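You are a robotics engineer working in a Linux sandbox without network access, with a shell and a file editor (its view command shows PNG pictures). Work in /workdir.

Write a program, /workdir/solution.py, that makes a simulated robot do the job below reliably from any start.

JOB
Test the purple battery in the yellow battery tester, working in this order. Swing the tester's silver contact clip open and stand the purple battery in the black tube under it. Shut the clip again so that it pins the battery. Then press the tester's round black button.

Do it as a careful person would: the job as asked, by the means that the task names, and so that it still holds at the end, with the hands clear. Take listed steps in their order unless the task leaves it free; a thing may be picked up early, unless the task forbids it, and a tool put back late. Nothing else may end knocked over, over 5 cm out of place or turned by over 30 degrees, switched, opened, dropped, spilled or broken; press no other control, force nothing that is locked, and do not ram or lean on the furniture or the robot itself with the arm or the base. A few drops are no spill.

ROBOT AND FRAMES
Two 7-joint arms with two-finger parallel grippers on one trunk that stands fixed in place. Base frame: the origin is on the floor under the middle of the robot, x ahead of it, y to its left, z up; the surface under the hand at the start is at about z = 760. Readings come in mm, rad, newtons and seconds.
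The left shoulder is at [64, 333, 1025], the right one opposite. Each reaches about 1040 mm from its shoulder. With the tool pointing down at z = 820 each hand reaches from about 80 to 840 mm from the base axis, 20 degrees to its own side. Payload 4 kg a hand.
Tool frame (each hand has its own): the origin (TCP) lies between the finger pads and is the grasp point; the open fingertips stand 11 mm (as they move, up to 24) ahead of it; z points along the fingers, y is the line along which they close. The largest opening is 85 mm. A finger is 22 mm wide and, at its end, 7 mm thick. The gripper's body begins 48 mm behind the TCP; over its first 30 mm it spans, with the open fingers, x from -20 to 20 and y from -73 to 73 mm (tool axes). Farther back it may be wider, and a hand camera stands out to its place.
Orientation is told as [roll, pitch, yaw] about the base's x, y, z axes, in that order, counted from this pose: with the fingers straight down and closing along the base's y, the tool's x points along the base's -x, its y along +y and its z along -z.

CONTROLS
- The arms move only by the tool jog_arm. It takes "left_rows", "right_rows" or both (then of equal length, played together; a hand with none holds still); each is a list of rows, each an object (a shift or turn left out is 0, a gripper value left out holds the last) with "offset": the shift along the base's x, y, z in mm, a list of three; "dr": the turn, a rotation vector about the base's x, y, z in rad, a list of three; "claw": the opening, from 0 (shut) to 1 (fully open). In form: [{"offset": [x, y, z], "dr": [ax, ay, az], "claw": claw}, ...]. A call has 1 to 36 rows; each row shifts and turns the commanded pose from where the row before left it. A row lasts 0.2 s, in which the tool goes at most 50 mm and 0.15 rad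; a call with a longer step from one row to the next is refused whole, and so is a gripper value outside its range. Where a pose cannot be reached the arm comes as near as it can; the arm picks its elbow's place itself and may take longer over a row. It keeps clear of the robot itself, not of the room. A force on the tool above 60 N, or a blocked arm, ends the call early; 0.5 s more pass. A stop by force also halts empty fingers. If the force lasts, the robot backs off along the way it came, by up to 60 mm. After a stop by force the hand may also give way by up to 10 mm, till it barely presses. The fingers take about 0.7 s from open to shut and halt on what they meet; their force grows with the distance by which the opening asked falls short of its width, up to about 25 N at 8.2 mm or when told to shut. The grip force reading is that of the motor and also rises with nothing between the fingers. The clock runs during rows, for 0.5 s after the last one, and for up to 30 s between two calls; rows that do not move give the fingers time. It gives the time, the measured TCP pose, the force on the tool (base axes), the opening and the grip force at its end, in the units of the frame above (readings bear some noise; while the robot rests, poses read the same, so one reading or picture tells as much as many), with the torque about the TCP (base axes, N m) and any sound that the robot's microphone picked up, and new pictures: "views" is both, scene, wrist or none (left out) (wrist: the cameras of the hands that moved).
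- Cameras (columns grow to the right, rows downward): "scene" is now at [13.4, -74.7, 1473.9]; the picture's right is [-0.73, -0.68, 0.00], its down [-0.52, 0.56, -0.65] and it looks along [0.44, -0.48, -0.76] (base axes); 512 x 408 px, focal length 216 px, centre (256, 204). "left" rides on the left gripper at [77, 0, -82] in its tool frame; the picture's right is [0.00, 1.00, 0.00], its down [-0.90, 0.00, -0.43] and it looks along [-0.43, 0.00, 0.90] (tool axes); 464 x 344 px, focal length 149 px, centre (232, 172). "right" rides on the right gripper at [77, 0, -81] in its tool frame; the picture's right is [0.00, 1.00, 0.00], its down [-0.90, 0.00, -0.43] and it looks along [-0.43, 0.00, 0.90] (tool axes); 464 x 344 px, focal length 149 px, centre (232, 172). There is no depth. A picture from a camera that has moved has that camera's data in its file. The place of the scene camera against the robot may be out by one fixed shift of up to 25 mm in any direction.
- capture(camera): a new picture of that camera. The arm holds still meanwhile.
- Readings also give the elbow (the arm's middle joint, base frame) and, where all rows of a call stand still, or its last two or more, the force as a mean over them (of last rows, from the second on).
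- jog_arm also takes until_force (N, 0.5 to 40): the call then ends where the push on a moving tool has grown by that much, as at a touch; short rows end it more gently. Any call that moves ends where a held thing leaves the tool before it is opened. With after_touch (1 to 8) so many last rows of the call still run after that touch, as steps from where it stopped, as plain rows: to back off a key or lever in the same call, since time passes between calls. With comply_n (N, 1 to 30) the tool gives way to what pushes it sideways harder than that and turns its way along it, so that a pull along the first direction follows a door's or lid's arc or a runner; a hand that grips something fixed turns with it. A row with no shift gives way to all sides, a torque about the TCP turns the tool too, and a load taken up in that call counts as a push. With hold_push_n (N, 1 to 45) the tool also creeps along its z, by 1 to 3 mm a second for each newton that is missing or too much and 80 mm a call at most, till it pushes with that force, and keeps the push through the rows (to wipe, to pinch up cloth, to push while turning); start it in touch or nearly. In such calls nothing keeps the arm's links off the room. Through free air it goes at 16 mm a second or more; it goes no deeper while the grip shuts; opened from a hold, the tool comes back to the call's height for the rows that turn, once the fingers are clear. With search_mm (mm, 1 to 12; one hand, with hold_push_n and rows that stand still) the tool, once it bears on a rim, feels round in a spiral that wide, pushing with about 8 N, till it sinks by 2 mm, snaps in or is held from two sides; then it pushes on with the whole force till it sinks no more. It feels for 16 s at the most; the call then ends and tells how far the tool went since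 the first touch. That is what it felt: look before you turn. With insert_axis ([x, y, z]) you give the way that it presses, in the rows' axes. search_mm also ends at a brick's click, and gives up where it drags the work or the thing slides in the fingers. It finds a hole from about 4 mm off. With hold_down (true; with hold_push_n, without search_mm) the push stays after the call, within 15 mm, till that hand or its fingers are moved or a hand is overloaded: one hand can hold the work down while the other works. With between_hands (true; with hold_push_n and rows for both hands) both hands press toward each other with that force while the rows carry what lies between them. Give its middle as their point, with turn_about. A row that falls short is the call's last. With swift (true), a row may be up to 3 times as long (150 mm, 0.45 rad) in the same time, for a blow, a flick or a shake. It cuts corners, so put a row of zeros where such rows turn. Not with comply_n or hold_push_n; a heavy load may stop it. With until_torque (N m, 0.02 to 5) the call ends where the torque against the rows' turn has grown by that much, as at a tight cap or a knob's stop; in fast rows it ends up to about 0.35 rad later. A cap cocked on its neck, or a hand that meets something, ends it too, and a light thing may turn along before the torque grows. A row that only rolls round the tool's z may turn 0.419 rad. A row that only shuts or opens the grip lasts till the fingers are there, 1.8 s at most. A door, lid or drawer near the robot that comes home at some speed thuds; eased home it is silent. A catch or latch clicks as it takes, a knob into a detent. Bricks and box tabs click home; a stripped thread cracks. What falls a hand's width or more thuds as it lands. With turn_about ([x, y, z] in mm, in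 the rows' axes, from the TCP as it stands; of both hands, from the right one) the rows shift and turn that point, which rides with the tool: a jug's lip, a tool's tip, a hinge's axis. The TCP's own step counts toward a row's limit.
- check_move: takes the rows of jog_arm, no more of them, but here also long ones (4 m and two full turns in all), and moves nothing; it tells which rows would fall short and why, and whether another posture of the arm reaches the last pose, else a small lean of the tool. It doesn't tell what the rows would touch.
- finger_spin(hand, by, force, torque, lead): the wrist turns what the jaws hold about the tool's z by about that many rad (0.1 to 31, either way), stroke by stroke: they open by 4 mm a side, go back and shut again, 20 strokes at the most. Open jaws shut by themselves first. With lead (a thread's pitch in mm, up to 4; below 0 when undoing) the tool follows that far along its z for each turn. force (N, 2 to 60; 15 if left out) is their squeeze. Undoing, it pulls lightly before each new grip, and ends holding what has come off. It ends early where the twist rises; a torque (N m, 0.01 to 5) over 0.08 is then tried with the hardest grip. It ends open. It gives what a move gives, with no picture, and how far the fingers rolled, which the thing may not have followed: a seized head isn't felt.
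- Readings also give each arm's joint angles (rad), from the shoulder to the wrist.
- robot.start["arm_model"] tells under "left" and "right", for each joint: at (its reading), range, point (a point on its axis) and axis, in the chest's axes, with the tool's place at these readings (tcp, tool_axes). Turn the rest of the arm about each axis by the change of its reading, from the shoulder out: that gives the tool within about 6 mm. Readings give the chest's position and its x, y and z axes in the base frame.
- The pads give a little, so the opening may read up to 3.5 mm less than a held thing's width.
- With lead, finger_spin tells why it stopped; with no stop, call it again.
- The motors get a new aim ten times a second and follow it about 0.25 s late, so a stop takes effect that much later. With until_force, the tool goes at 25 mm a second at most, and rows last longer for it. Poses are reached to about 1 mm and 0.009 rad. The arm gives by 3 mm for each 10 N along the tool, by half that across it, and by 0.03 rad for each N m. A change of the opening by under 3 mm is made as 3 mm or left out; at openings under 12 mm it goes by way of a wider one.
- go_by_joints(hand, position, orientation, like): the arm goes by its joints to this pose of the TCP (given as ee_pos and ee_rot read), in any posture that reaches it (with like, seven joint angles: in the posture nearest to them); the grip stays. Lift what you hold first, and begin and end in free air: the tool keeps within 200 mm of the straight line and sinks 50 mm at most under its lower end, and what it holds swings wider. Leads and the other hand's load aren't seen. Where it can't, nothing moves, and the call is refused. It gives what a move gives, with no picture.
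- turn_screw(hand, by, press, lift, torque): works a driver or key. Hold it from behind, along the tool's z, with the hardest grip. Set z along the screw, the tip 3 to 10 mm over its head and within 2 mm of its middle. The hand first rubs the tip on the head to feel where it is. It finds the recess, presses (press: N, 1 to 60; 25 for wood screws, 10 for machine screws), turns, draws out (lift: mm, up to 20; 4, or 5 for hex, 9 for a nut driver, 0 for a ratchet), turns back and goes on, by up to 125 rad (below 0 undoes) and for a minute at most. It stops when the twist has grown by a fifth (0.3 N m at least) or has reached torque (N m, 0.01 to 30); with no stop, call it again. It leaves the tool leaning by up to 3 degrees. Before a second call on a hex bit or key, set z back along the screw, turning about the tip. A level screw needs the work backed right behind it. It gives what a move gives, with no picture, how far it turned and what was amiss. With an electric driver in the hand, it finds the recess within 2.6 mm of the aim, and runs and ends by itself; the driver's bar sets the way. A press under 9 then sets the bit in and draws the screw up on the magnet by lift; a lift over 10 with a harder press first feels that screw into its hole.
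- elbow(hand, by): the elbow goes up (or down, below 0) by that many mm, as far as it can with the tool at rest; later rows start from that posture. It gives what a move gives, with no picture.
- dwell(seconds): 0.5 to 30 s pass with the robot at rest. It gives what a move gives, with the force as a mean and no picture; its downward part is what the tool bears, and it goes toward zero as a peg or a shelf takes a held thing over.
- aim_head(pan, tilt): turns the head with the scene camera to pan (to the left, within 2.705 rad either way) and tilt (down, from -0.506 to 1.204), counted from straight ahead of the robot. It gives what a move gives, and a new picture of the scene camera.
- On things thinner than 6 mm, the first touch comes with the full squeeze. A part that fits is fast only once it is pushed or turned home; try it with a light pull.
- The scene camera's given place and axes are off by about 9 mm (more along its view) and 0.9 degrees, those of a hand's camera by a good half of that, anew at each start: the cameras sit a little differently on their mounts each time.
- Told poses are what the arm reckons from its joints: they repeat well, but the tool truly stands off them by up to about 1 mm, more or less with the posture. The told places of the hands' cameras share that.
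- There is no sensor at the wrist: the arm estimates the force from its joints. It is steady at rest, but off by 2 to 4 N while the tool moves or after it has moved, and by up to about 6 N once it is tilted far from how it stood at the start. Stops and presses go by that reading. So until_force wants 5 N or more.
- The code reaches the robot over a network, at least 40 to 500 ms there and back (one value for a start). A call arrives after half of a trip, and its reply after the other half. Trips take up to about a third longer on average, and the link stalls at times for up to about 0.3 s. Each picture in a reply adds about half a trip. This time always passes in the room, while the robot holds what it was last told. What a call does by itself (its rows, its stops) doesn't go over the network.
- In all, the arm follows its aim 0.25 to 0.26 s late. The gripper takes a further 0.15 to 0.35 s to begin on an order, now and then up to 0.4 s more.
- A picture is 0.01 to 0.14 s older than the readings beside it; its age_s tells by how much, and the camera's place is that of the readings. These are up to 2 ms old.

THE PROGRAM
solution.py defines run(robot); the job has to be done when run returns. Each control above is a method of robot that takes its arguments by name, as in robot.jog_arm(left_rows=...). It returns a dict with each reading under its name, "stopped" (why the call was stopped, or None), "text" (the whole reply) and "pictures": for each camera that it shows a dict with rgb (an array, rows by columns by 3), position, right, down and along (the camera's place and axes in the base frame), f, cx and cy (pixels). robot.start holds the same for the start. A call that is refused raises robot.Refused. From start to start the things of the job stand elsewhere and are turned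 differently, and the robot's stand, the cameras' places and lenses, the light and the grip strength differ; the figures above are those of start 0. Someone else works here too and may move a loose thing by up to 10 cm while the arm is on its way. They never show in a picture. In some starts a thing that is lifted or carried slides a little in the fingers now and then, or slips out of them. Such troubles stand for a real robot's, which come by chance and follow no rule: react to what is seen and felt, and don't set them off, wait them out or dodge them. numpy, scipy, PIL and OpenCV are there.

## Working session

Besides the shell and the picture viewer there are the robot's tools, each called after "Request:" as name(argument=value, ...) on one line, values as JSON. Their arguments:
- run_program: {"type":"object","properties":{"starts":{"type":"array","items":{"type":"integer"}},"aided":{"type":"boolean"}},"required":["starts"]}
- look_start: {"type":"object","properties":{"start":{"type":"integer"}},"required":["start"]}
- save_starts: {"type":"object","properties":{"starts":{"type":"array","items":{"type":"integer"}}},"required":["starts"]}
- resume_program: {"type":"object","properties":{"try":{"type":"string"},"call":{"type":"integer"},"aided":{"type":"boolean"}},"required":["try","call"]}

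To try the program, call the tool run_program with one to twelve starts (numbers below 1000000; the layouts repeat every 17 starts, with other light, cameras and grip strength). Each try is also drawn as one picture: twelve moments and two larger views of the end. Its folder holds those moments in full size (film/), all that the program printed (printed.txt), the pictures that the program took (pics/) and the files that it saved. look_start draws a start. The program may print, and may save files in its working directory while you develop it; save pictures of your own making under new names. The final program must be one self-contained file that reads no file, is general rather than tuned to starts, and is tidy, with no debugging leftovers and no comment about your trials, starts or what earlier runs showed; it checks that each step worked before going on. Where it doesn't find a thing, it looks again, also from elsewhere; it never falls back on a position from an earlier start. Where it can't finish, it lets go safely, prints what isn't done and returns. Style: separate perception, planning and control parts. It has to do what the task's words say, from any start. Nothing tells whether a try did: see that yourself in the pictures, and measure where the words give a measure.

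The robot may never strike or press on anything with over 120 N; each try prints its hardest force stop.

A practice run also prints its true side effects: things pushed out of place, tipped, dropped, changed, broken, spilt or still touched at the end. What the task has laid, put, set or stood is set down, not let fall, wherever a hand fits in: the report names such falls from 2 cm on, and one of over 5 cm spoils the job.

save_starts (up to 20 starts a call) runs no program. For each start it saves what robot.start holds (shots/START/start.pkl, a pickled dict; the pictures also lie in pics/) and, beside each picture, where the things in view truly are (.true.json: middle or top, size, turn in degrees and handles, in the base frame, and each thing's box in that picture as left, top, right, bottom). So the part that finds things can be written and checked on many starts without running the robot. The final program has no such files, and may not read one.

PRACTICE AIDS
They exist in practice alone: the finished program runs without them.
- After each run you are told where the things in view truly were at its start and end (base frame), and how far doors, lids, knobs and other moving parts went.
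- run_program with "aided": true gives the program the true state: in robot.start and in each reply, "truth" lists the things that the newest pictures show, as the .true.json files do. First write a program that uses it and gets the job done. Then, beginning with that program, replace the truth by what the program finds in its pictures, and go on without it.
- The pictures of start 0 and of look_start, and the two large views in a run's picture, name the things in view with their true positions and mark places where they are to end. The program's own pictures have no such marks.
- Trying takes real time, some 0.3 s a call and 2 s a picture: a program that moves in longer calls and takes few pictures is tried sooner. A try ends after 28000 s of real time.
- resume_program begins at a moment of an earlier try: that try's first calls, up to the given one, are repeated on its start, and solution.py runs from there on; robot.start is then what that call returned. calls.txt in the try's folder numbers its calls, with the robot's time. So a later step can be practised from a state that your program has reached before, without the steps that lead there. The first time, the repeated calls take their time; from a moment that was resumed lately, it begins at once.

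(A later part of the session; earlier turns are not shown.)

View /workdir/out/sheet.png

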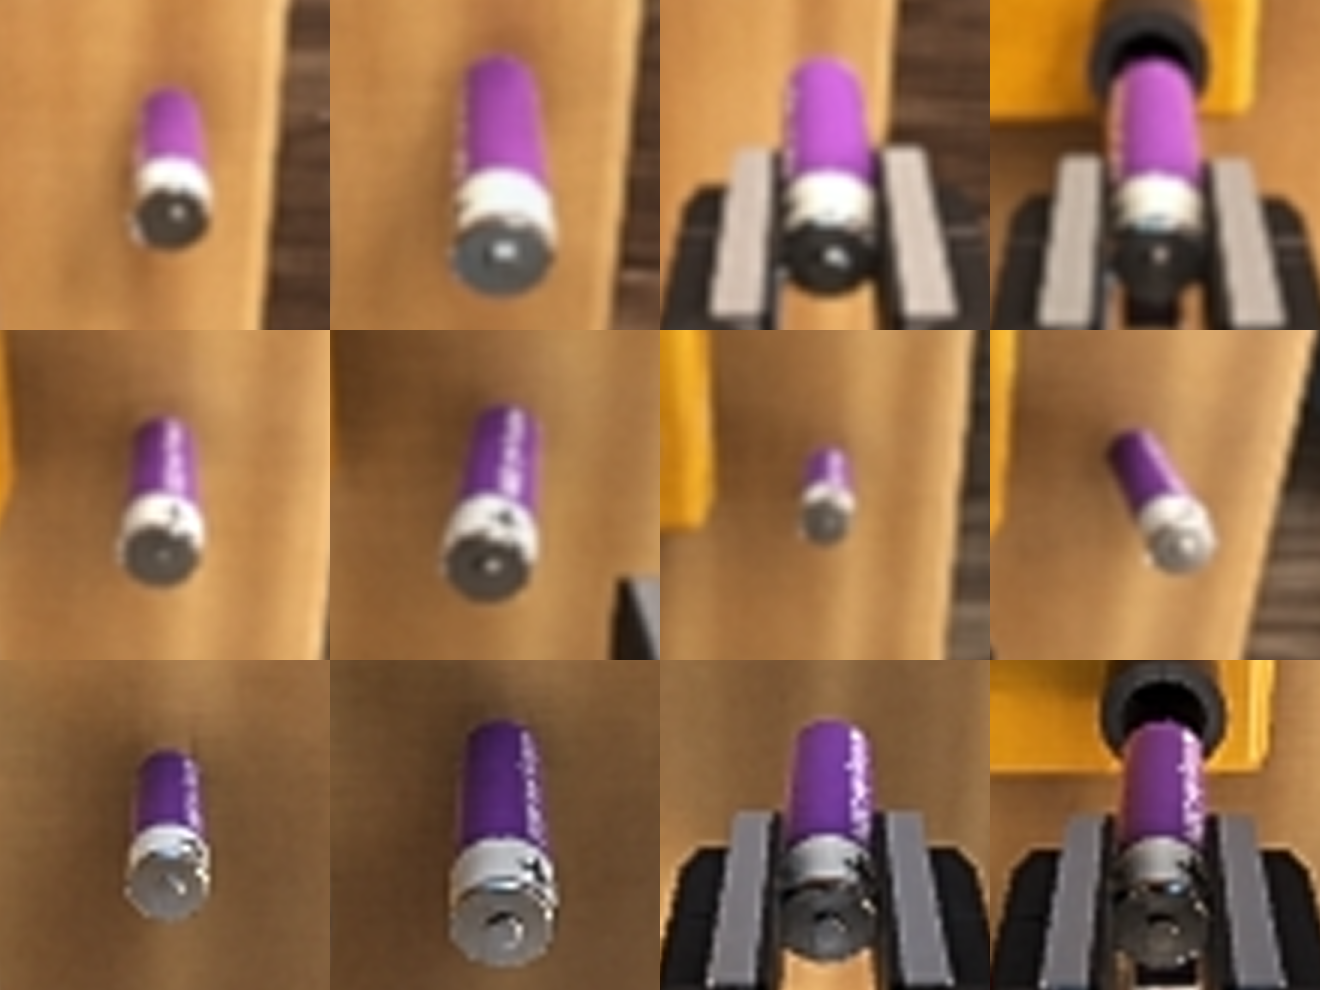

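```bash
cd /workdir && cat src/a_head.py && cat src/b_perception.py
```

```text
"""Test the purple battery in the yellow battery tester, with the right arm.

The hand opens the tester's clip by turning about its hinge, stands the battery in the
tube, swings the clip shut and presses the button. All places come from the hand's camera,
whose mounting is first calibrated on the tester itself. Lengths are in mm, angles in rad.
"""

import math
from dataclasses import dataclass, replace
from itertools import product

import cv2
import numpy as np
from scipy.ndimage import map_coordinates
from scipy.spatial import ConvexHull
from scipy.spatial.transform import Rotation

# ======================================================================================
# Shapes of the things and of the hand
# ======================================================================================

UP = np.array([0.0, 0.0, 1.0])
DESK_HEIGHT = 760.0

# The tester's frame has its origin on the desk under the box, x from the tube towards
# the button and y towards the clip's post.
BOX_HALF = (55.0, 40.0)
BOX_TOP = 30.0
BOX_ROUNDING = 6.0
TUBE, TUBE_RADIUS, TUBE_TOP = (-30.0, 12.0), 12.2, 54.0
BUTTON, BUTTON_RADIUS, BUTTON_TOP = (25.0, 5.0), 10.2, 34.0
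HINGE = np.array([-30.0, 25.0, 81.0])
CLIP_LENGTH, CLIP_WIDTH = 31.0, 10.0
CLIP_OPEN = math.radians(100)

# A battery's own z runs from its flat foot to its cap; the purple sleeve starts at the foot.
BATTERY_RADIUS, BATTERY_LENGTH, SLEEVE_LENGTH = 7.0, 50.0, 38.0

FULL_OPENING = 85.0
FINGER_HALF_WIDTH = 11.0
TIP_AHEAD = 24.0
CAMERA_IN_TOOL = np.array([77.0, 0.0, -82.0])
GAZE_IN_TOOL = np.array([-0.43, 0.0, 0.903])


def unit(vector):
    return np.asarray(vector, float) / np.linalg.norm(vector)


def turn(axis, angle):
    """The matrix of a turn about a unit axis."""
    return Rotation.from_rotvec(np.asarray(axis, float) * angle).as_matrix()


def frame_along(z, x_hint):
    """Axes, as columns, with the given z and with x as near to the hint as can be."""
    z = unit(z)
    x = unit(x_hint - z * np.dot(x_hint, z))
    return np.column_stack([x, np.cross(z, x), z])


def grid(*values):
    """All combinations of the coordinates, one point to a row."""
    return np.array(list(product(*values)), float)


@dataclass(frozen=True)
class Pose:
    """A frame, by its origin and its axes (as columns) in the frame around it."""

    origin: np.ndarray
    axes: np.ndarray

    def point(self, local):
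        return np.asarray(local, float) @ self.axes.T + self.origin

    def local(self, point):
        return (np.asarray(point, float) - self.origin) @ self.axes

    def shifted(self, offset):
        return Pose(self.origin + offset, self.axes)

    def nudged(self, offset, rotation):
        """Shifted along, and turned about, its own axes."""
        return self @ Pose(np.asarray(offset, float), turn(rotation, 1.0))

    def inverse(self):
        return Pose(-self.origin @ self.axes, self.axes.T)

    def __matmul__(self, inner):
        return Pose(self.point(inner.origin), self.axes @ inner.axes)


def clip_frame(angle):
    """The clip in the tester's frame: origin on the hinge, the free end towards -y."""
    return Pose(HINGE, turn((-1, 0, 0), angle))


def clip_corners(angle):
    half = CLIP_WIDTH / 2
    return clip_frame(angle).point(grid((-half, half), (-CLIP_LENGTH, 2), (-2, 1)))


def post_corners():
    half = CLIP_WIDTH / 2
    return HINGE + grid((-half, half), (-3, 2.5), (BOX_TOP - HINGE[2], 0))


def battery_corners():
    around = np.linspace(0, 2 * math.pi, 12, endpoint=False)
    return np.array([(BATTERY_RADIUS * math.cos(a), BATTERY_RADIUS * math.sin(a), z)
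                     for a in around for z in (0, BATTERY_LENGTH)])


def finger_corners(opening, side):
    """The end of one finger in the tool's frame."""
    ahead = TIP_AHEAD - 13 * (opening / FULL_OPENING) ** 2
    return grid((-FINGER_HALF_WIDTH, FINGER_HALF_WIDTH),
                (side * opening / 2, side * (opening / 2 + 9)), (ahead - 45, ahead))


# ======================================================================================
# Perception
# ======================================================================================

class View:
    """A picture, its camera's pose and the convex bodies known to stand in the way."""

    def __init__(self, picture, mount=np.zeros(6), blockers=()):
        self.rgb = np.asarray(picture["rgb"], np.float32)
        self.focal = picture["f"]
        self.centre = np.array([picture["cx"], picture["cy"]]) - 0.5
        told = Pose(np.asarray(picture["position"], float),
                    frame_along(picture["along"], np.asarray(picture["right"], float)))
        self.camera = told.nudged(mount[:3], mount[3:])
        self.blockers = list(blockers)
        red, green, blue = np.moveaxis(self.rgb, 2, 0)
        self.yellowness = np.clip((np.minimum(red, green / 0.62) - blue) / (red + 20), 0, 1)
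        self.purpleness = (np.minimum(red, blue) - green) / (self.rgb.max(axis=2) + 25)
        self.yellow_edges = cv2.GaussianBlur(red - blue, (0, 0), 0.6)
        self.purple_edges = cv2.GaussianBlur((red + blue) / 2 - green, (0, 0), 0.6)

    def project(self, points, camera=None):
        local = (camera or self.camera).local(points)
        return local[..., :2] / np.maximum(local[..., 2:], 1.0) * self.focal + self.centre

    def ray(self, pixel):
        return unit(self.camera.axes @ np.append((pixel - self.centre) / self.focal, 1.0))

    def on_level(self, pixel, height):
        """Where the ray through a pixel meets a level plane."""
        ray = self.ray(pixel)
        return self.camera.origin + ray * (height - self.camera.origin[2]) / min(ray[2], -0.05)

    def shows(self, pixels, bodies=(), camera=None, margin=1.5):
        """Which pixels lie in the picture and are not covered by a blocker or a body."""
        size = np.array(self.rgb.shape[1::-1])
        seen = ((pixels > 3) & (pixels < size - 4)).all(axis=1)
        for body in [*self.blockers, *bodies]:
            sides = ConvexHull(self.project(body, camera), qhull_options="QJ").equations
            seen &= (pixels @ sides[:, :2].T + sides[:, 2]).max(axis=1) > margin
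        return seen

    def sample(self, channel, points):
        pixels = self.project(points)
        return map_coordinates(channel, [pixels[..., 1], pixels[..., 0]], order=1)


@dataclass(frozen=True)
class Outline:
    """Points on a model's outline in one view.

    The tangents run so that the channel falls off to their right, as the camera sees it.
    """

    camera: Pose
    points: np.ndarray
    tangents: np.ndarray
    weights: np.ndarray


@dataclass(frozen=True)
class Sighting:
    """A fitted pose and the share of its visible outline that the pictures bear out."""

    pose: Pose
    support: float


def find_edges(channel, pixels, normals, reach):
    """How far along each normal the channel falls most steeply, and whether it does."""
    steps = np.arange(-reach - 0.5, reach + 0.51, 0.25)
    probes = pixels[:, None] + steps[None, :, None] * normals[:, None]
    profile = map_coordinates(channel, [probes[..., 1], probes[..., 0]], order=3, mode="nearest")
    fall = profile[:, :-4] - profile[:, 4:]
    peak = fall.argmax(axis=1)
    inner = np.clip(peak, 1, fall.shape[1] - 2)
    before, best, after = (fall[np.arange(len(peak)), inner + k] for k in (-1, 0, 1))
    offsets = steps[inner + 2] + 0.125 * (before - after) / (before - 2 * best + after - 1e-6)
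    return offsets, (peak == inner) & (best > 5)


def fit_outlines(views, channels, outline, visible, spread, reaches):
    """Robustly fit a model's parameters, which start at zero, to the edges in some views.

    outline(view, x) gives the model's Outline and visible(view, x, pixels) tells which of
    its points can be seen. spread is how far each parameter is expected to stray; 0 fixes
    it. Returns the parameters and, for each view, the share of the outline that was found.
    """
    spread = np.asarray(spread, float)
    free = np.flatnonzero(spread)
    x = np.zeros(len(spread))

    def pixels_of(view, values):
        shape = outline(view, values)
        return view.project(shape.points, shape.camera)

    for reach in reaches:
        slopes, misses, weights, found = [], [], [], []
        for view, channel in zip(views, channels):
            shape = outline(view, x)
            pixels = view.project(shape.points, shape.camera)
            along = view.project(shape.points + 0.1 * shape.tangents, shape.camera) - pixels
            normals = along[:, ::-1] * (-1, 1) / (np.linalg.norm(along, axis=1)[:, None] + 1e-9)
            offsets, clear = find_edges(channel, pixels, normals, reach)
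            moved = [pixels_of(view, x + 1e-3 * spread[k] * np.eye(len(x))[k]) for k in free]
            slopes.append(np.column_stack([((m - pixels) * normals).sum(1) * 1e3 for m in moved]))
            misses.append(np.where(clear, offsets, 0.0))
            weights.append(shape.weights * visible(view, x, pixels))
            found.append(clear)
        slope, miss = np.vstack(slopes), np.concatenate(misses)
        weight = np.concatenate(weights) * np.concatenate(found) / 0.5 ** 2
        step = np.zeros(len(free))
        for scale in np.geomspace(reach, 0.25 * reach, 8):
            robust = weight / (1 + ((miss - slope @ step) / scale) ** 2) ** 2
            step = np.linalg.solve(slope.T @ (slope * robust[:, None]) + np.eye(len(free)),
                                   slope.T @ (robust * miss) - x[free] / spread[free])
        x[free] += step * spread[free]
    support = [(w * f * (abs(m - s @ step) < 0.8)).sum() / max(w.sum(), 15.0)
               for s, m, w, f in zip(slopes, misses, weights, found)]
    return x, np.array(support)


def cylinder_outline(eye, middle, radius, low, high, whole, arc=12, side=6):
    """Points and tangents round an upright cylinder: its whole silhouette or its mantle."""
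    towards = eye[:2] - middle
    front = math.atan2(towards[1], towards[0])
    half = math.acos(min(radius / max(np.linalg.norm(towards), 1e-6), 0.999))
    on_arc, on_side = (np.arange(arc) + 0.5) / arc, (np.arange(side) + 0.5) / side
    top_sweep = 2 * math.pi - 2 * half if whole else -2 * half
    angles = front + np.concatenate([half * (2 * on_arc - 1), np.full(side, half),
                                     half + top_sweep * on_arc, np.full(side, -half)])
    rises = np.concatenate([np.zeros(arc), on_side, np.ones(arc), 1 - on_side])
    points = np.column_stack([middle[0] + radius * np.cos(angles),
                              middle[1] + radius * np.sin(angles), low + (high - low) * rises])
    tangents = np.column_stack([-np.sin(angles), np.cos(angles), np.zeros(len(angles))])
    tangents[arc:arc + side], tangents[-side:] = UP, -UP
    tangents[arc + side:-side] *= np.sign(top_sweep)
    return points, tangents


def box_outline(eye, count=10):
    """Points and tangents on the box's rounded top edges, and which form its silhouette."""
    points, tangents, clear = [], [], []
    for axis, sign in product((0, 1), (1, -1)):
        outward = sign * np.eye(3)[axis]
        along = np.cross(UP, outward)
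        core = outward * (BOX_HALF[axis] - BOX_ROUNDING) + UP * (BOX_TOP - BOX_ROUNDING)
        graze = unit(np.cross(along, eye - core))
        span = np.linspace(-1, 1, count) * (BOX_HALF[1 - axis] - 9)
        points.append(core + BOX_ROUNDING * graze + np.outer(span, along))
        tangents.append(np.tile(along, (count, 1)))
        clear.append(np.full(count, eye @ outward < BOX_HALF[axis] - 3))
    return np.vstack(points), np.vstack(tangents), np.concatenate(clear)


def fit_tester(views, guess, clip_angle, spread, reaches):
    """Fit the tester, and maybe the camera's mounting, to the views.

    The parameters are the tester's shift (3) and turn, the swell of dark shapes by blur,
    and the camera's shift (3) and turn (3). Returns the pose, the mounting and the support.
    """
    def pose_at(x):
        return guess.nudged(x[:3], UP * x[3])

    def outline(view, x):
        pose, camera = pose_at(x), view.camera.nudged(x[5:8], x[8:])
        eye = pose.local(camera.origin)
        tube = cylinder_outline(eye, TUBE, TUBE_RADIUS + x[4], BOX_TOP, TUBE_TOP, True)
        button = cylinder_outline(eye, BUTTON, BUTTON_RADIUS + x[4], BOX_TOP, BUTTON_TOP,
                                  True, side=1)
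        box = box_outline(eye)
        dark = len(tube[0]) + len(button[0])
        return Outline(camera, pose.point(np.vstack([tube[0], button[0], box[0]])),
                       np.vstack([-tube[1], -button[1], box[1]]) @ pose.axes.T,
                       np.concatenate([np.ones(dark), 0.2 * box[2]]))

    def visible(view, x, pixels):
        pose = pose_at(x)
        mast = [pose.point(post_corners()), pose.point(clip_corners(clip_angle))]
        return view.shows(pixels, mast, view.camera.nudged(x[5:8], x[8:]))

    x, support = fit_outlines(views, [view.yellow_edges for view in views], outline, visible,
                              spread, reaches)
    return pose_at(x), x[5:], support


def track_tester(views, guess, clip_angle, height_spread=0.0, reaches=(5, 3, 2, 2)):
    """Refine the tester's place on the desk from a guess that is a few mm off."""
    spread = [10, 10, height_spread, 0.2, 0.3] + [0] * 6
    pose, _, support = fit_tester(views, guess, clip_angle, spread, reaches)
    return Sighting(pose, support.min())


def calibrate(views, guess, clip_angle):
    """The tester and the error of the camera's told pose, from views taken all round it."""
    spread = [15, 15, 15, 0.2, 0.3] + [5] * 3 + [0.008] * 3
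    pose, mount, support = fit_tester(views, guess, clip_angle, spread, (9, 7, 5, 4, 3, 2, 2, 2))
    return Sighting(pose, support.min()), mount


def tester_template(yaw, cell):
    """The tester's top as a zero-mean pattern: yellow, with two holes and a plain border."""
    span = np.arange(-90, 91, cell)
    local = grid(span, span, [0]) @ turn(UP, yaw)
    outside = (abs(local[:, :2]) - BOX_HALF).max(axis=1)
    holes = np.minimum(*(np.linalg.norm(local[:, :2] - spot, axis=1) for spot in (TUBE, BUTTON)))
    yellow, hole = (outside < -2) & (holes > 14), holes < 10
    border = (outside > 2) & (outside < 16)
    pattern = yellow / yellow.sum() - 0.5 * hole / hole.sum() - 0.5 * border / border.sum()
    return pattern.reshape(len(span), len(span)).astype(np.float32)


def detect_tester(view, desk, clip_angle, height_spread=0.0, cell=3.0):
    """Search a whole view for the tester standing on the desk."""
    xs, ys = np.arange(-200, 1100, cell), np.arange(-1100, 400, cell)
    plane = np.stack(np.meshgrid(xs, ys, [desk + BOX_TOP], indexing="ij"), axis=-1)[:, :, 0]
    top_view = view.sample(view.yellowness ** 3, plane)
    candidates = []
    for yaw in np.radians(np.arange(0, 360, 10)):
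        match = cv2.filter2D(top_view, -1, tester_template(yaw, cell))
        row, column = np.unravel_index(match.argmax(), match.shape)
        pose = Pose(np.array([xs[row], ys[column], desk]), turn(UP, yaw))
        candidates.append((match[row, column], pose))
    candidates.sort(key=lambda candidate: -candidate[0])
    fits = [track_tester([view], pose, clip_angle, height_spread) for _, pose in candidates[:4]]
    return max(fits, key=lambda fit: fit.support)


def clip_covers_tube(view, tester):
    """From above and behind the post: whether the clip's free end hides the yellow top."""
    def yellowness(across):
        patch = clip_frame(0).point(grid(across, np.linspace(-28, -22, 5), [0]))
        return np.median(view.sample(view.yellowness, tester.point(patch)))

    return yellowness((-2, 0, 2)) < 0.6 * yellowness((12, 15, 18))


def battery_in_tube(view, tester):
    """From the side away from the post: whether purple shows just above the tube's rim."""
    front = grid(TUBE[0] + np.arange(-3, 4), [TUBE[1] - BATTERY_RADIUS],
                 TUBE_TOP + np.arange(0, 14))
    return np.percentile(view.sample(view.purpleness, tester.point(front)), 70) > 0.12


def purple_blob(view, desk, near=None, within=math.inf):
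    """The pixels of the most purple patch of a battery's size on the desk, or None."""
    strength = cv2.GaussianBlur(view.purpleness, (0, 0), 0.7)
    count, labels = cv2.connectedComponents((strength > 0.10).astype(np.uint8))
    best, best_score = None, 0.3
    for label in range(1, count):
        rows, columns = np.nonzero(labels == label)
        values = strength[rows, columns]
        pixels = np.column_stack([columns, rows])[values > 0.5 * values.max()].astype(float)
        place = view.on_level(pixels.mean(axis=0), desk + 15)
        distance = view.camera.local(place)[2]
        area = len(pixels) * (distance / view.focal) ** 2
        stray = 0.0 if near is None else np.linalg.norm((place - near)[:2])
        score = values.max() ** 2 * min(len(pixels), 30)
        if area < 2500 and distance < 1200 and stray < within and score > best_score:
            best, best_score = pixels, score
    return best


def fit_battery(views, guess, spread, reaches=(4, 3, 2, 2)):
    """Fit the purple sleeve; spread holds for shifts and turns in the guess's own axes."""
    def pose_at(x):
        middle = Pose(UP * SLEEVE_LENGTH / 2, np.eye(3))
        return (guess @ middle).nudged(x[:3], x[3:6]) @ middle.inverse()

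    def outline(view, x):
        pose = pose_at(x)
        points, tangents = cylinder_outline(pose.local(view.camera.origin), (0, 0),
                                            BATTERY_RADIUS + x[6], -x[6], SLEEVE_LENGTH + x[6],
                                            False, arc=8, side=10)
        return Outline(view.camera, pose.point(points), tangents @ pose.axes.T,
                       np.ones(len(points)))

    x, support = fit_outlines(views, [view.purple_edges for view in views], outline,
                              lambda view, x, pixels: view.shows(pixels, margin=0.5),
                              [*spread, 0.3], reaches)
    return Sighting(pose_at(x), support.min())
```

```bash
cd /workdir && cat tools/lib.py && cat tools/exp4.py && cat tools/t2.py && cat tools/sheet.py tools/zoom.py && ls runs shots | head -80
```

```text
import numpy as np, pickle, math
from scipy.spatial.transform import Rotation as Rot
VERB=0
R0=np.diag([-1.,1.,-1.])
def rot_of(rpy): return Rot.from_euler('xyz',rpy).as_matrix()@R0
def axes(z,x):
    z=np.array(z,float);z/=np.linalg.norm(z);x=np.array(x,float);x-=z*(x@z);x/=np.linalg.norm(x)
    return np.column_stack([x,np.cross(z,x),z])
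class Arm:
    def __init__(s,robot):
        s.r=robot;s.last=robot.start;s.log=[]
    @property
    def p(s): return np.array(s.last['right_ee_pos'],float)
    @property
    def R(s): return rot_of(s.last['right_ee_rot'])
    def rows(s,p,R=None,step=40,claw=None):
        d=np.array(p,float)-s.p
        dr=np.zeros(3) if R is None else Rot.from_matrix(R@s.R.T).as_rotvec()
        n=max(1,int(math.ceil(max(np.linalg.norm(d)/step,np.linalg.norm(dr)/0.14))))
        rows=[{'offset':(d/n).tolist(),'dr':(dr/n).tolist()} for _ in range(n)]
        if claw is not None: rows[0]['claw']=claw
        return rows
    def jog(s,rows,**k):
        while rows:
            s.last=s.r.jog_arm(right_rows=rows[:36],**k);rows=rows[36:]
        l=s.last
        if VERB: print('  t',l['clock'],l['right_ee_pos'],l['right_ee_rot'],'F',l['right_ft_force'],'w',l['right_width'],l['right_finger_force'],'stop',l['stopped'],l.get('sound'))
        return l
    def go(s,p,R=None,step=40,claw=None,**k): return s.jog(s.rows(p,R,step,claw),**k)
    def snap(s,name,cam='right'):
        r=s.r.capture(camera=cam)
        s.log.append((name,r)); pickle.dump(s.log,open('log.pkl','wb'))
        return r
def thing(r,name): return [t for t in r['truth'] if t['name']==name]
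class Ctx:
    def __init__(s,robot):
        s.a=Arm(robot)
        r=robot.start
        if not thing(r,'battery tester'): r=robot.capture(camera='right')
        s.set(r)
    def set(s,r):
        t=thing(r,'battery tester')[0]; y=math.radians(t['yaw'])
        s.u=np.array([math.cos(y),math.sin(y),0]);s.v=np.array([-math.sin(y),math.cos(y),0]);s.z=np.array([0,0,1.])
        s.B=np.column_stack([s.u,s.v,s.z]);s.T=np.array(t['centre']);s.T[2]=760
    def L(s,*x): return s.T+s.B@np.array(x,float)
    def R(s,deg=0): return Rot.from_rotvec(-s.u*math.radians(deg)).as_matrix()@axes(-s.z,-s.v)
    def st(s,n):
        r=s.a.snap(n); o=[]
        for t in r['truth']:
            if t['name']=='tester contact clip': o.append(f"clip {t['now']} piv {(s.B.T@(t['pivot']-s.T)).round(1)}")
            if t['name']=='battery tester': o.append(f"tester {(s.B.T@(t['centre']-s.T)).round(1)} yaw {t['yaw']} tilt {t['tilt']}")
        l=s.a.last
        print(n,*o,'| F',(s.B.T@l['right_ft_force']).round(1),'M',(s.B.T@l['right_ft_torque']).round(2),'w',l['right_width'],[x for x in l['text'].split('\n') if 'sound' in x or 'reach' in x or 'heard' in x],l['stopped'])
        return r
def purple(r,c):
    b=[t for t in thing(r,'rechargeable battery') if t['yaw']!=-45.0 or t['tilt']!=0]
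    return b[0] if b else None
def pb(r,c):
    b=purple(r,c)
    if b: print('   bat',(c.B.T@(b['centre']-c.T)).round(1),b['tilt'],b['foot_top_z'],'tcp',(c.B.T@(c.a.p-c.T)).round(1))
def camview(c,name,yaw,tilt,dist,look):
    a=c.a
    R=Rot.from_rotvec([0,0,math.radians(yaw)]).as_matrix()@c.R(tilt)
    along=R@np.array([-.43,0,.903]); p=look-along*dist-R@np.array([77,0,-82])
    a.go(p,R); return c.st(name)
def run(robot):
    c=Ctx(robot);a=c.a
    bt=purple(robot.start,c)
    look=c.L(-5,8,45)
    camview(c,'v0',0,25,260,look)
    camview(c,'v1',-60,0,200,look)
    camview(c,'v2',0,40,200,look)
    camview(c,'v3',80,0,200,look)
    r=camview(c,'v4',0,-15,200,look)
    bt=purple(r,c) or bt
    P=c.L(-30,24.8,81)
    th=-40
    R=c.R(th); p=P-22*c.v-8*c.z-R@np.array([11,0,24.])
    a.go(p+[0,0,40],R,claw=0.35); c.st('pre')
    a.go(p,R,step=20); c.st('at')
    a.jog([{'claw':0}])
    def turn(deg,n,dz=0):
        a.jog([{'dr':(-c.u*math.radians(deg/n)).tolist(),'offset':[0,0,dz if i==0 else 0]} for i in range(n)],turn_about=(P-a.p).tolist())
    turn(49,10,-0.7); c.st('half')
    turn(49,10); r=c.st('open')
    a.jog([{'claw':0.35}])
    a.go(a.p-a.R[:,2]*40); a.go(c.L(-30,12,190),c.R(0),claw=1)
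    r=c.st('opened'); c.set(r)
    if thing(r,'tester contact clip')[0]['now']<85: return
    W=c.L(-30,11.75,60)
    camview(c,'w1',-45,0,200,W)
    camview(c,'w2',45,0,200,W)
    r=camview(c,'w3',0,25,200,W)
    bt=purple(r,c) or bt
    Bp=np.array(bt['centre'])
    R=c.R(0)
    a.go([*Bp[:2],950],R); r=c.st('b0')
    Bp=np.array(purple(r,c)['centre'])
    a.go([*Bp[:2],860],R,claw=0.6); r=c.st('b1')
    Bp=np.array(purple(r,c)['centre'])
    a.go([*Bp[:2],760+34+24],R,step=20); r=c.st('b2')
    a.jog([{'claw':0}]); r=c.st('b3')
    a.go([*Bp[:2],950],R); r=c.st('b4'); pb(r,c)
    c.set(r) if thing(r,'battery tester') else 0
    a.go(c.L(-30,11.75,190),R);r=c.st('i0'); c.set(r)
    a.go(c.L(-30,11.75,58+70),R,step=20);r=c.st('i1'); pb(r,c)
    a.go(c.L(-30,11.75,58+24),R,step=5,until_force=7);r=c.st('i2'); pb(r,c)
    a.jog([{'claw':0.35}]);a.go(a.p+[0,0,70]);r=c.st('i3'); pb(r,c); c.set(r)
    P=c.L(-30,24.8,81)
    # outer grip: corner B at s=24, 7 under
    al=math.radians(98); d=-c.v*math.cos(al)+c.z*math.sin(al); n=c.v*math.sin(al)+c.z*math.cos(al)
    R=c.R(58); Bc=P+25*d-8*n; p=Bc-R@np.array([11,0,24.])
    a.go(p-R[:,2]*40,R); c.st('c0')
    a.go(p,R,step=20); a.jog([{'claw':0}]);c.st('c1')
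    turn(-49,10,-1); c.st('c2')
    turn(-37,8); c.st('c3')
    a.jog([{'claw':0.35}])
    a.go(a.p+[0,0,40]); a.go(c.L(-30,6,81+24+20),c.R(0),claw=0); r=c.st('c4'); c.set(r)
    a.go(c.L(-30,6,81+24-8),step=4,until_force=8); r=c.st('c5'); pb(r,c)
    a.go(a.p+[0,0,30]); r=c.st('c6');pb(r,c)
    R=Rot.from_rotvec([0,0,math.radians(-90)]).as_matrix()@c.R(0)
    R=Rot.from_rotvec([0,0,math.radians(90)]).as_matrix()@c.R(0)
    a.go(c.L(25,5,150),R); c.st('p0'); a.go(c.L(25,5,34+24+8),R,step=20); c.st('p1')
    a.go(c.L(25,5,34+24-8),R,step=4,until_force=10); r=c.st('p2'); print(a.p)
    a.go(c.L(25,5,150),R); a.go(c.L(-30,0,170),c.R(0),claw=1); c.st('end')
import sys,pickle,json,os,time;sys.path.insert(0,'tools')
from perc import *
import perc
ims=[]
for n,cam in((10,'right'),(14,'right'),(20,'right'),(31,'right'),(22,'scene'),(30,'scene')):
    s=pickle.load(open(f'shots/{n}/start.pkl','rb'));v=View(s['pictures'][cam]);b=purple_blob(v,760);c=b.mean(0)
    print(n,v.on_level(c,770).round(),len(b),v.purpleness[b[:,1].astype(int),b[:,0].astype(int)].max().round(2),v.rgb[int(c[1]+.5),int(c[0]+.5)])
def tp(r):
    t=[t for t in r['truth'] if t['name']=='battery tester'][0]
    return Pose(np.array([*t['centre'][:2],760.]),turn(UP,math.radians(t['yaw'])))
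for run in('007_start1','007_start12'):
    log=dict(pickle.load(open(f'runs/{run}/log.pkl','rb')));T=tp(log['v0'])
    for names in([f'v{k}' for k in range(17)],['v8','v10','v12','v14'],['v8','v10','v12'],['v8','v10','v13','v14'],['v9','v10','v11','v14']):
        s,m=calibrate([View(log[n]['pictures']['right']) for n in names],T.shifted([5,-4,-8]),0)
        print(run,len(names),T.local(s.pose.origin).round(2),(m*[1,1,1,1e3,1e3,1e3]).round(1),round(s.support,2))
for run in('006_start0','006_start5','006_start9'):
    log=dict(pickle.load(open(f'runs/{run}/log.pkl','rb')));T=tp(log['v0'])
    s,m=calibrate([View(log[n]['pictures']['right']) for n in('v1','v2','v3','v4')],T.shifted([5,-4,-8]),0)
    print(run,T.local(s.pose.origin).round(2),(m*[1,1,1,1e3,1e3,1e3]).round(1),round(s.support,2))
    desk=s.pose.origin[2]
    V={n:View(r['pictures']['right'],m) for n,r in log.items()}
    print(' covers',[clip_covers_tube(V[n],s.pose) for n in('v2',)],'loaded',[(n,battery_in_tube(V[n],s.pose)) for n in('v4','opened','i3','end')])
    b=[t for t in log['b1']['truth'] if t['name']=='rechargeable battery' and t['yaw']!=-45][0]
    G=Pose(np.array([*b['centre'][:2],desk]),np.eye(3))
    for L in(34,36,38,40):
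        perc.SLEEVE_LENGTH=L
        print('  L',L,[(n,(f.pose.origin-G.origin).round(1).tolist(),round(float(f.support),2)) for n in('b0','b1','b2') for f in[fit_battery([V[n]],G,[5,5,0,0,0,0])]])
    perc.SLEEVE_LENGTH=38
    for n in('b1','b2','b4','i1'):
        v=V[n];bb=[t for t in log[n]['truth'] if t['name']=='rechargeable battery' and t['yaw']!=-45][0];c=v.project(np.array(bb['centre'],float));k=6
        ims.append(cv2.warpAffine(v.rgb[:,:,::-1].astype(np.uint8),np.array([[k,0,165-k*c[0]],[0,k,165-k*c[1]]]),(330,330),flags=cv2.INTER_CUBIC))
cv2.imwrite('out/sheet.png',np.vstack([np.hstack(ims[i:i+4]) for i in(0,4,8)]))
import sys,pickle,cv2,numpy as np
log=pickle.load(open(sys.argv[1]+'/log.pkl','rb'))
sc=float(sys.argv[2]) if len(sys.argv)>2 else 1
cols=int(sys.argv[3]) if len(sys.argv)>3 else 3
sel=sys.argv[4].split(',') if len(sys.argv)>4 else None
ims=[]
for name,r in log:
    if sel and name not in sel: continue
    for c,p in r['pictures'].items():
        im=p['rgb'][:,:,::-1]
        im=cv2.resize(im,(int(464*sc),int(344*sc)),interpolation=cv2.INTER_CUBIC)
        cv2.putText(im,name,(5,20),0,0.6,(0,255,0),2); ims.append(im)
while len(ims)%cols: ims.append(np.zeros_like(ims[0]))
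cv2.imwrite('out/sheet.png',np.vstack([np.hstack(ims[i:i+cols]) for i in range(0,len(ims),cols)]))
import sys,pickle,cv2,numpy as np
def proj(p,X):
    d=np.asarray(X,float)-p['position']; z=d@p['along']
    return np.stack([p['cx']+p['f']*(d@p['right'])/z,p['cy']+p['f']*(d@p['down'])/z],-1)
if __name__=='__main__':
  log=pickle.load(open(sys.argv[1]+'/log.pkl','rb'))
  X=np.array(eval(sys.argv[2]),float); h=int(sys.argv[3]); cols=int(sys.argv[4])
  sel=sys.argv[5].split(',') if len(sys.argv)>5 else None
  ims=[];S=1400//cols
  for name,r in log:
    if sel and name not in sel: continue
    for c,p in r['pictures'].items():
        q=proj(p,X); k=S/(2*h)
        M=np.array([[k,0,S/2-k*q[0]],[0,k,S/2-k*q[1]]])
        im=cv2.warpAffine(np.ascontiguousarray(p['rgb'][:,:,::-1]),M,(S,S),flags=cv2.INTER_CUBIC)
        cv2.putText(im,name,(5,20),0,0.6,(0,255,0),2); ims.append(im)
  while len(ims)%cols: ims.append(np.zeros_like(ims[0]))
  cv2.imwrite('out/sheet.png',np.vstack([np.hstack(ims[i:i+cols]) for i in range(0,len(ims),cols)]))
runs:
002_start0
003_start0
004_start0
005_start0
006_start0
006_start5
006_start9
007_start1
007_start12

shots:
0
1
10
11
12
13
14
15
16
17
18
19
2
20
21
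22
23
24
25
26
27
28
29
3
30
31
32
33
34
35
36
4
5
6
7
8
9
```

```bash
cd /workdir && export OMP_NUM_THREADS=1 OPENBLAS_NUM_THREADS=1 && python tools/t2.py 2>&1 | tail -40; python - <<'E'
import pickle,numpy as np,cv2
ims=[]
for n in range(17):
    s=pickle.load(open(f'shots/{n}/start.pkl','rb'))
    im=s['pictures']['right']['rgb'][:,:,::-1].copy()
    im=cv2.resize(im,(348,258),interpolation=cv2.INTER_AREA)
    cv2.putText(im,str(n),(5,20),0,0.6,(0,255,0),2); ims.append(im)
while len(ims)%5: ims.append(np.zeros_like(ims[0]))
cv2.imwrite('out/starts.png',np.vstack([np.hstack(ims[i:i+5]) for i in range(0,len(ims),5)]))
E
```

```text
10 [ 637. -454.  770.] 52 0.23 [70. 55. 91.]
14 [ 687. -420.  770.] 27 0.21 [109.  85. 130.]
20 [ 676. -420.  770.] 16 0.23 [78. 59. 90.]
31 [ 656. -428.  770.] 17 0.21 [ 90.  71. 104.]
22 [ 641. -431.  770.] 17 0.22 [38. 25. 41.]
30 [ 617. -440.  770.] 14 0.21 [34. 21. 33.]
007_start1 17 [-0.54 -0.87  0.62] [ 0.2 -0.5 -3.4  0.1  5.5  5.5] 0.92
007_start1 4 [-0.59 -0.88  0.45] [ 1.5  0.3 -3.2  3.9 -0.3  1. ] 0.93
007_start1 3 [-0.56 -0.88  0.61] [ 1.8  0.2 -3.1  3.7 -2.   4.1] 0.92
007_start1 4 [-0.51 -0.95  0.44] [ 1.3 -0.1 -3.4  1.9  0.7  1. ] 0.94
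007_start1 4 [-0.41 -0.99  0.45] [ 1.6 -0.3 -3.6  1.  -2.1  1.1] 0.94
007_start12 17 [ 0.14 -0.45  0.36] [6.2 0.7 7.7 2.7 3.1 7.1] 0.92
007_start12 4 [ 0.16 -0.54  0.27] [6.3 0.3 7.6 1.2 2.1 4.7] 0.98
007_start12 3 [ 0.12 -0.53  0.26] [6.3 0.6 7.7 2.5 2.2 1.4] 0.97
007_start12 4 [ 0.18 -0.45  0.26] [ 6.3  0.1  7.6 -0.5  2.4  4.7] 0.92
007_start12 4 [ 0.09 -0.4   0.3 ] [6.5 0.5 7.7 1.4 2.2 4.4] 0.97
006_start0 [ 0.16 -0.29  0.68] [-2.7  0.7 -6.3  1.9 -5.8  0.2] 0.9
 covers [np.True_] loaded [('v4', np.False_), ('opened', np.False_), ('i3', np.True_), ('end', np.False_)]
  L 34 [('b0', [-0.6, 1.7, 0.0], 0.69), ('b1', [-1.0, 1.4, 0.0], 0.75), ('b2', [-0.7, 1.7, 0.0], 0.64)]
  L 36 [('b0', [-0.8, 1.5, 0.0], 0.69), ('b1', [-1.3, 0.9, 0.0], 0.75), ('b2', [-1.3, 0.6, 0.0], 0.75)]
  L 38 [('b0', [-0.8, 1.4, 0.0], 0.64), ('b1', [-1.5, 0.7, 0.0], 0.72), ('b2', [-2.0, 0.0, 0.0], 0.83)]
  L 40 [('b0', [-0.9, 1.4, 0.0], 0.61), ('b1', [-1.5, 0.9, 0.0], 0.64), ('b2', [-2.2, -0.1, 0.0], 0.72)]
006_start5 [ 0.93 -0.07  0.38] [-0.3 -3.3 -6.4  2.3 -5.7 -3.2] 0.97
 covers [np.True_] loaded [('v4', np.False_), ('opened', np.False_), ('i3', np.False_), ('end', np.False_)]
  L 34 [('b0', [-0.0, 1.4, 0.0], 0.69), ('b1', [0.7, 1.1, 0.0], 0.75), ('b2', [-0.0, 1.4, 0.0], 0.72)]
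  L 36 [('b0', [-0.2, 1.2, 0.0], 0.69), ('b1', [0.2, 0.5, 0.0], 0.78), ('b2', [-0.8, 0.7, 0.0], 0.78)]
  L 38 [('b0', [-0.4, 1.0, 0.0], 0.67), ('b1', [-0.0, 0.3, 0.0], 0.72), ('b2', [-1.0, 0.5, 0.0], 0.81)]
  L 40 [('b0', [-0.3, 1.0, 0.0], 0.61), ('b1', [-0.1, 0.2, 0.0], 0.67), ('b2', [-1.4, 0.2, 0.0], 0.72)]
006_start9 [-0.52 -0.51  1.15] [ 0.5  1.6 -4.9 -3.  -0.8 -0.2] 0.98
 covers [np.True_] loaded [('v4', np.False_), ('opened', np.False_), ('i3', np.True_), ('end', np.False_)]
  L 34 [('b0', [0.1, 1.0, 0.0], 0.67), ('b1', [0.6, 2.0, 0.0], 0.75), ('b2', [0.8, 2.6, 0.0], 0.69)]
  L 36 [('b0', [0.1, 0.8, 0.0], 0.67), ('b1', [-0.0, 1.3, 0.0], 0.83), ('b2', [-0.2, 1.6, 0.0], 0.81)]
  L 38 [('b0', [-0.1, 0.8, 0.0], 0.64), ('b1', [-0.5, 0.8, 0.0], 0.81), ('b2', [-0.7, 1.1, 0.0], 0.81)]
  L 40 [('b0', [-0.2, 0.6, 0.0], 0.61), ('b1', [-0.7, 0.8, 0.0], 0.67), ('b2', [-0.6, 1.2, 0.0], 0.69)]
```

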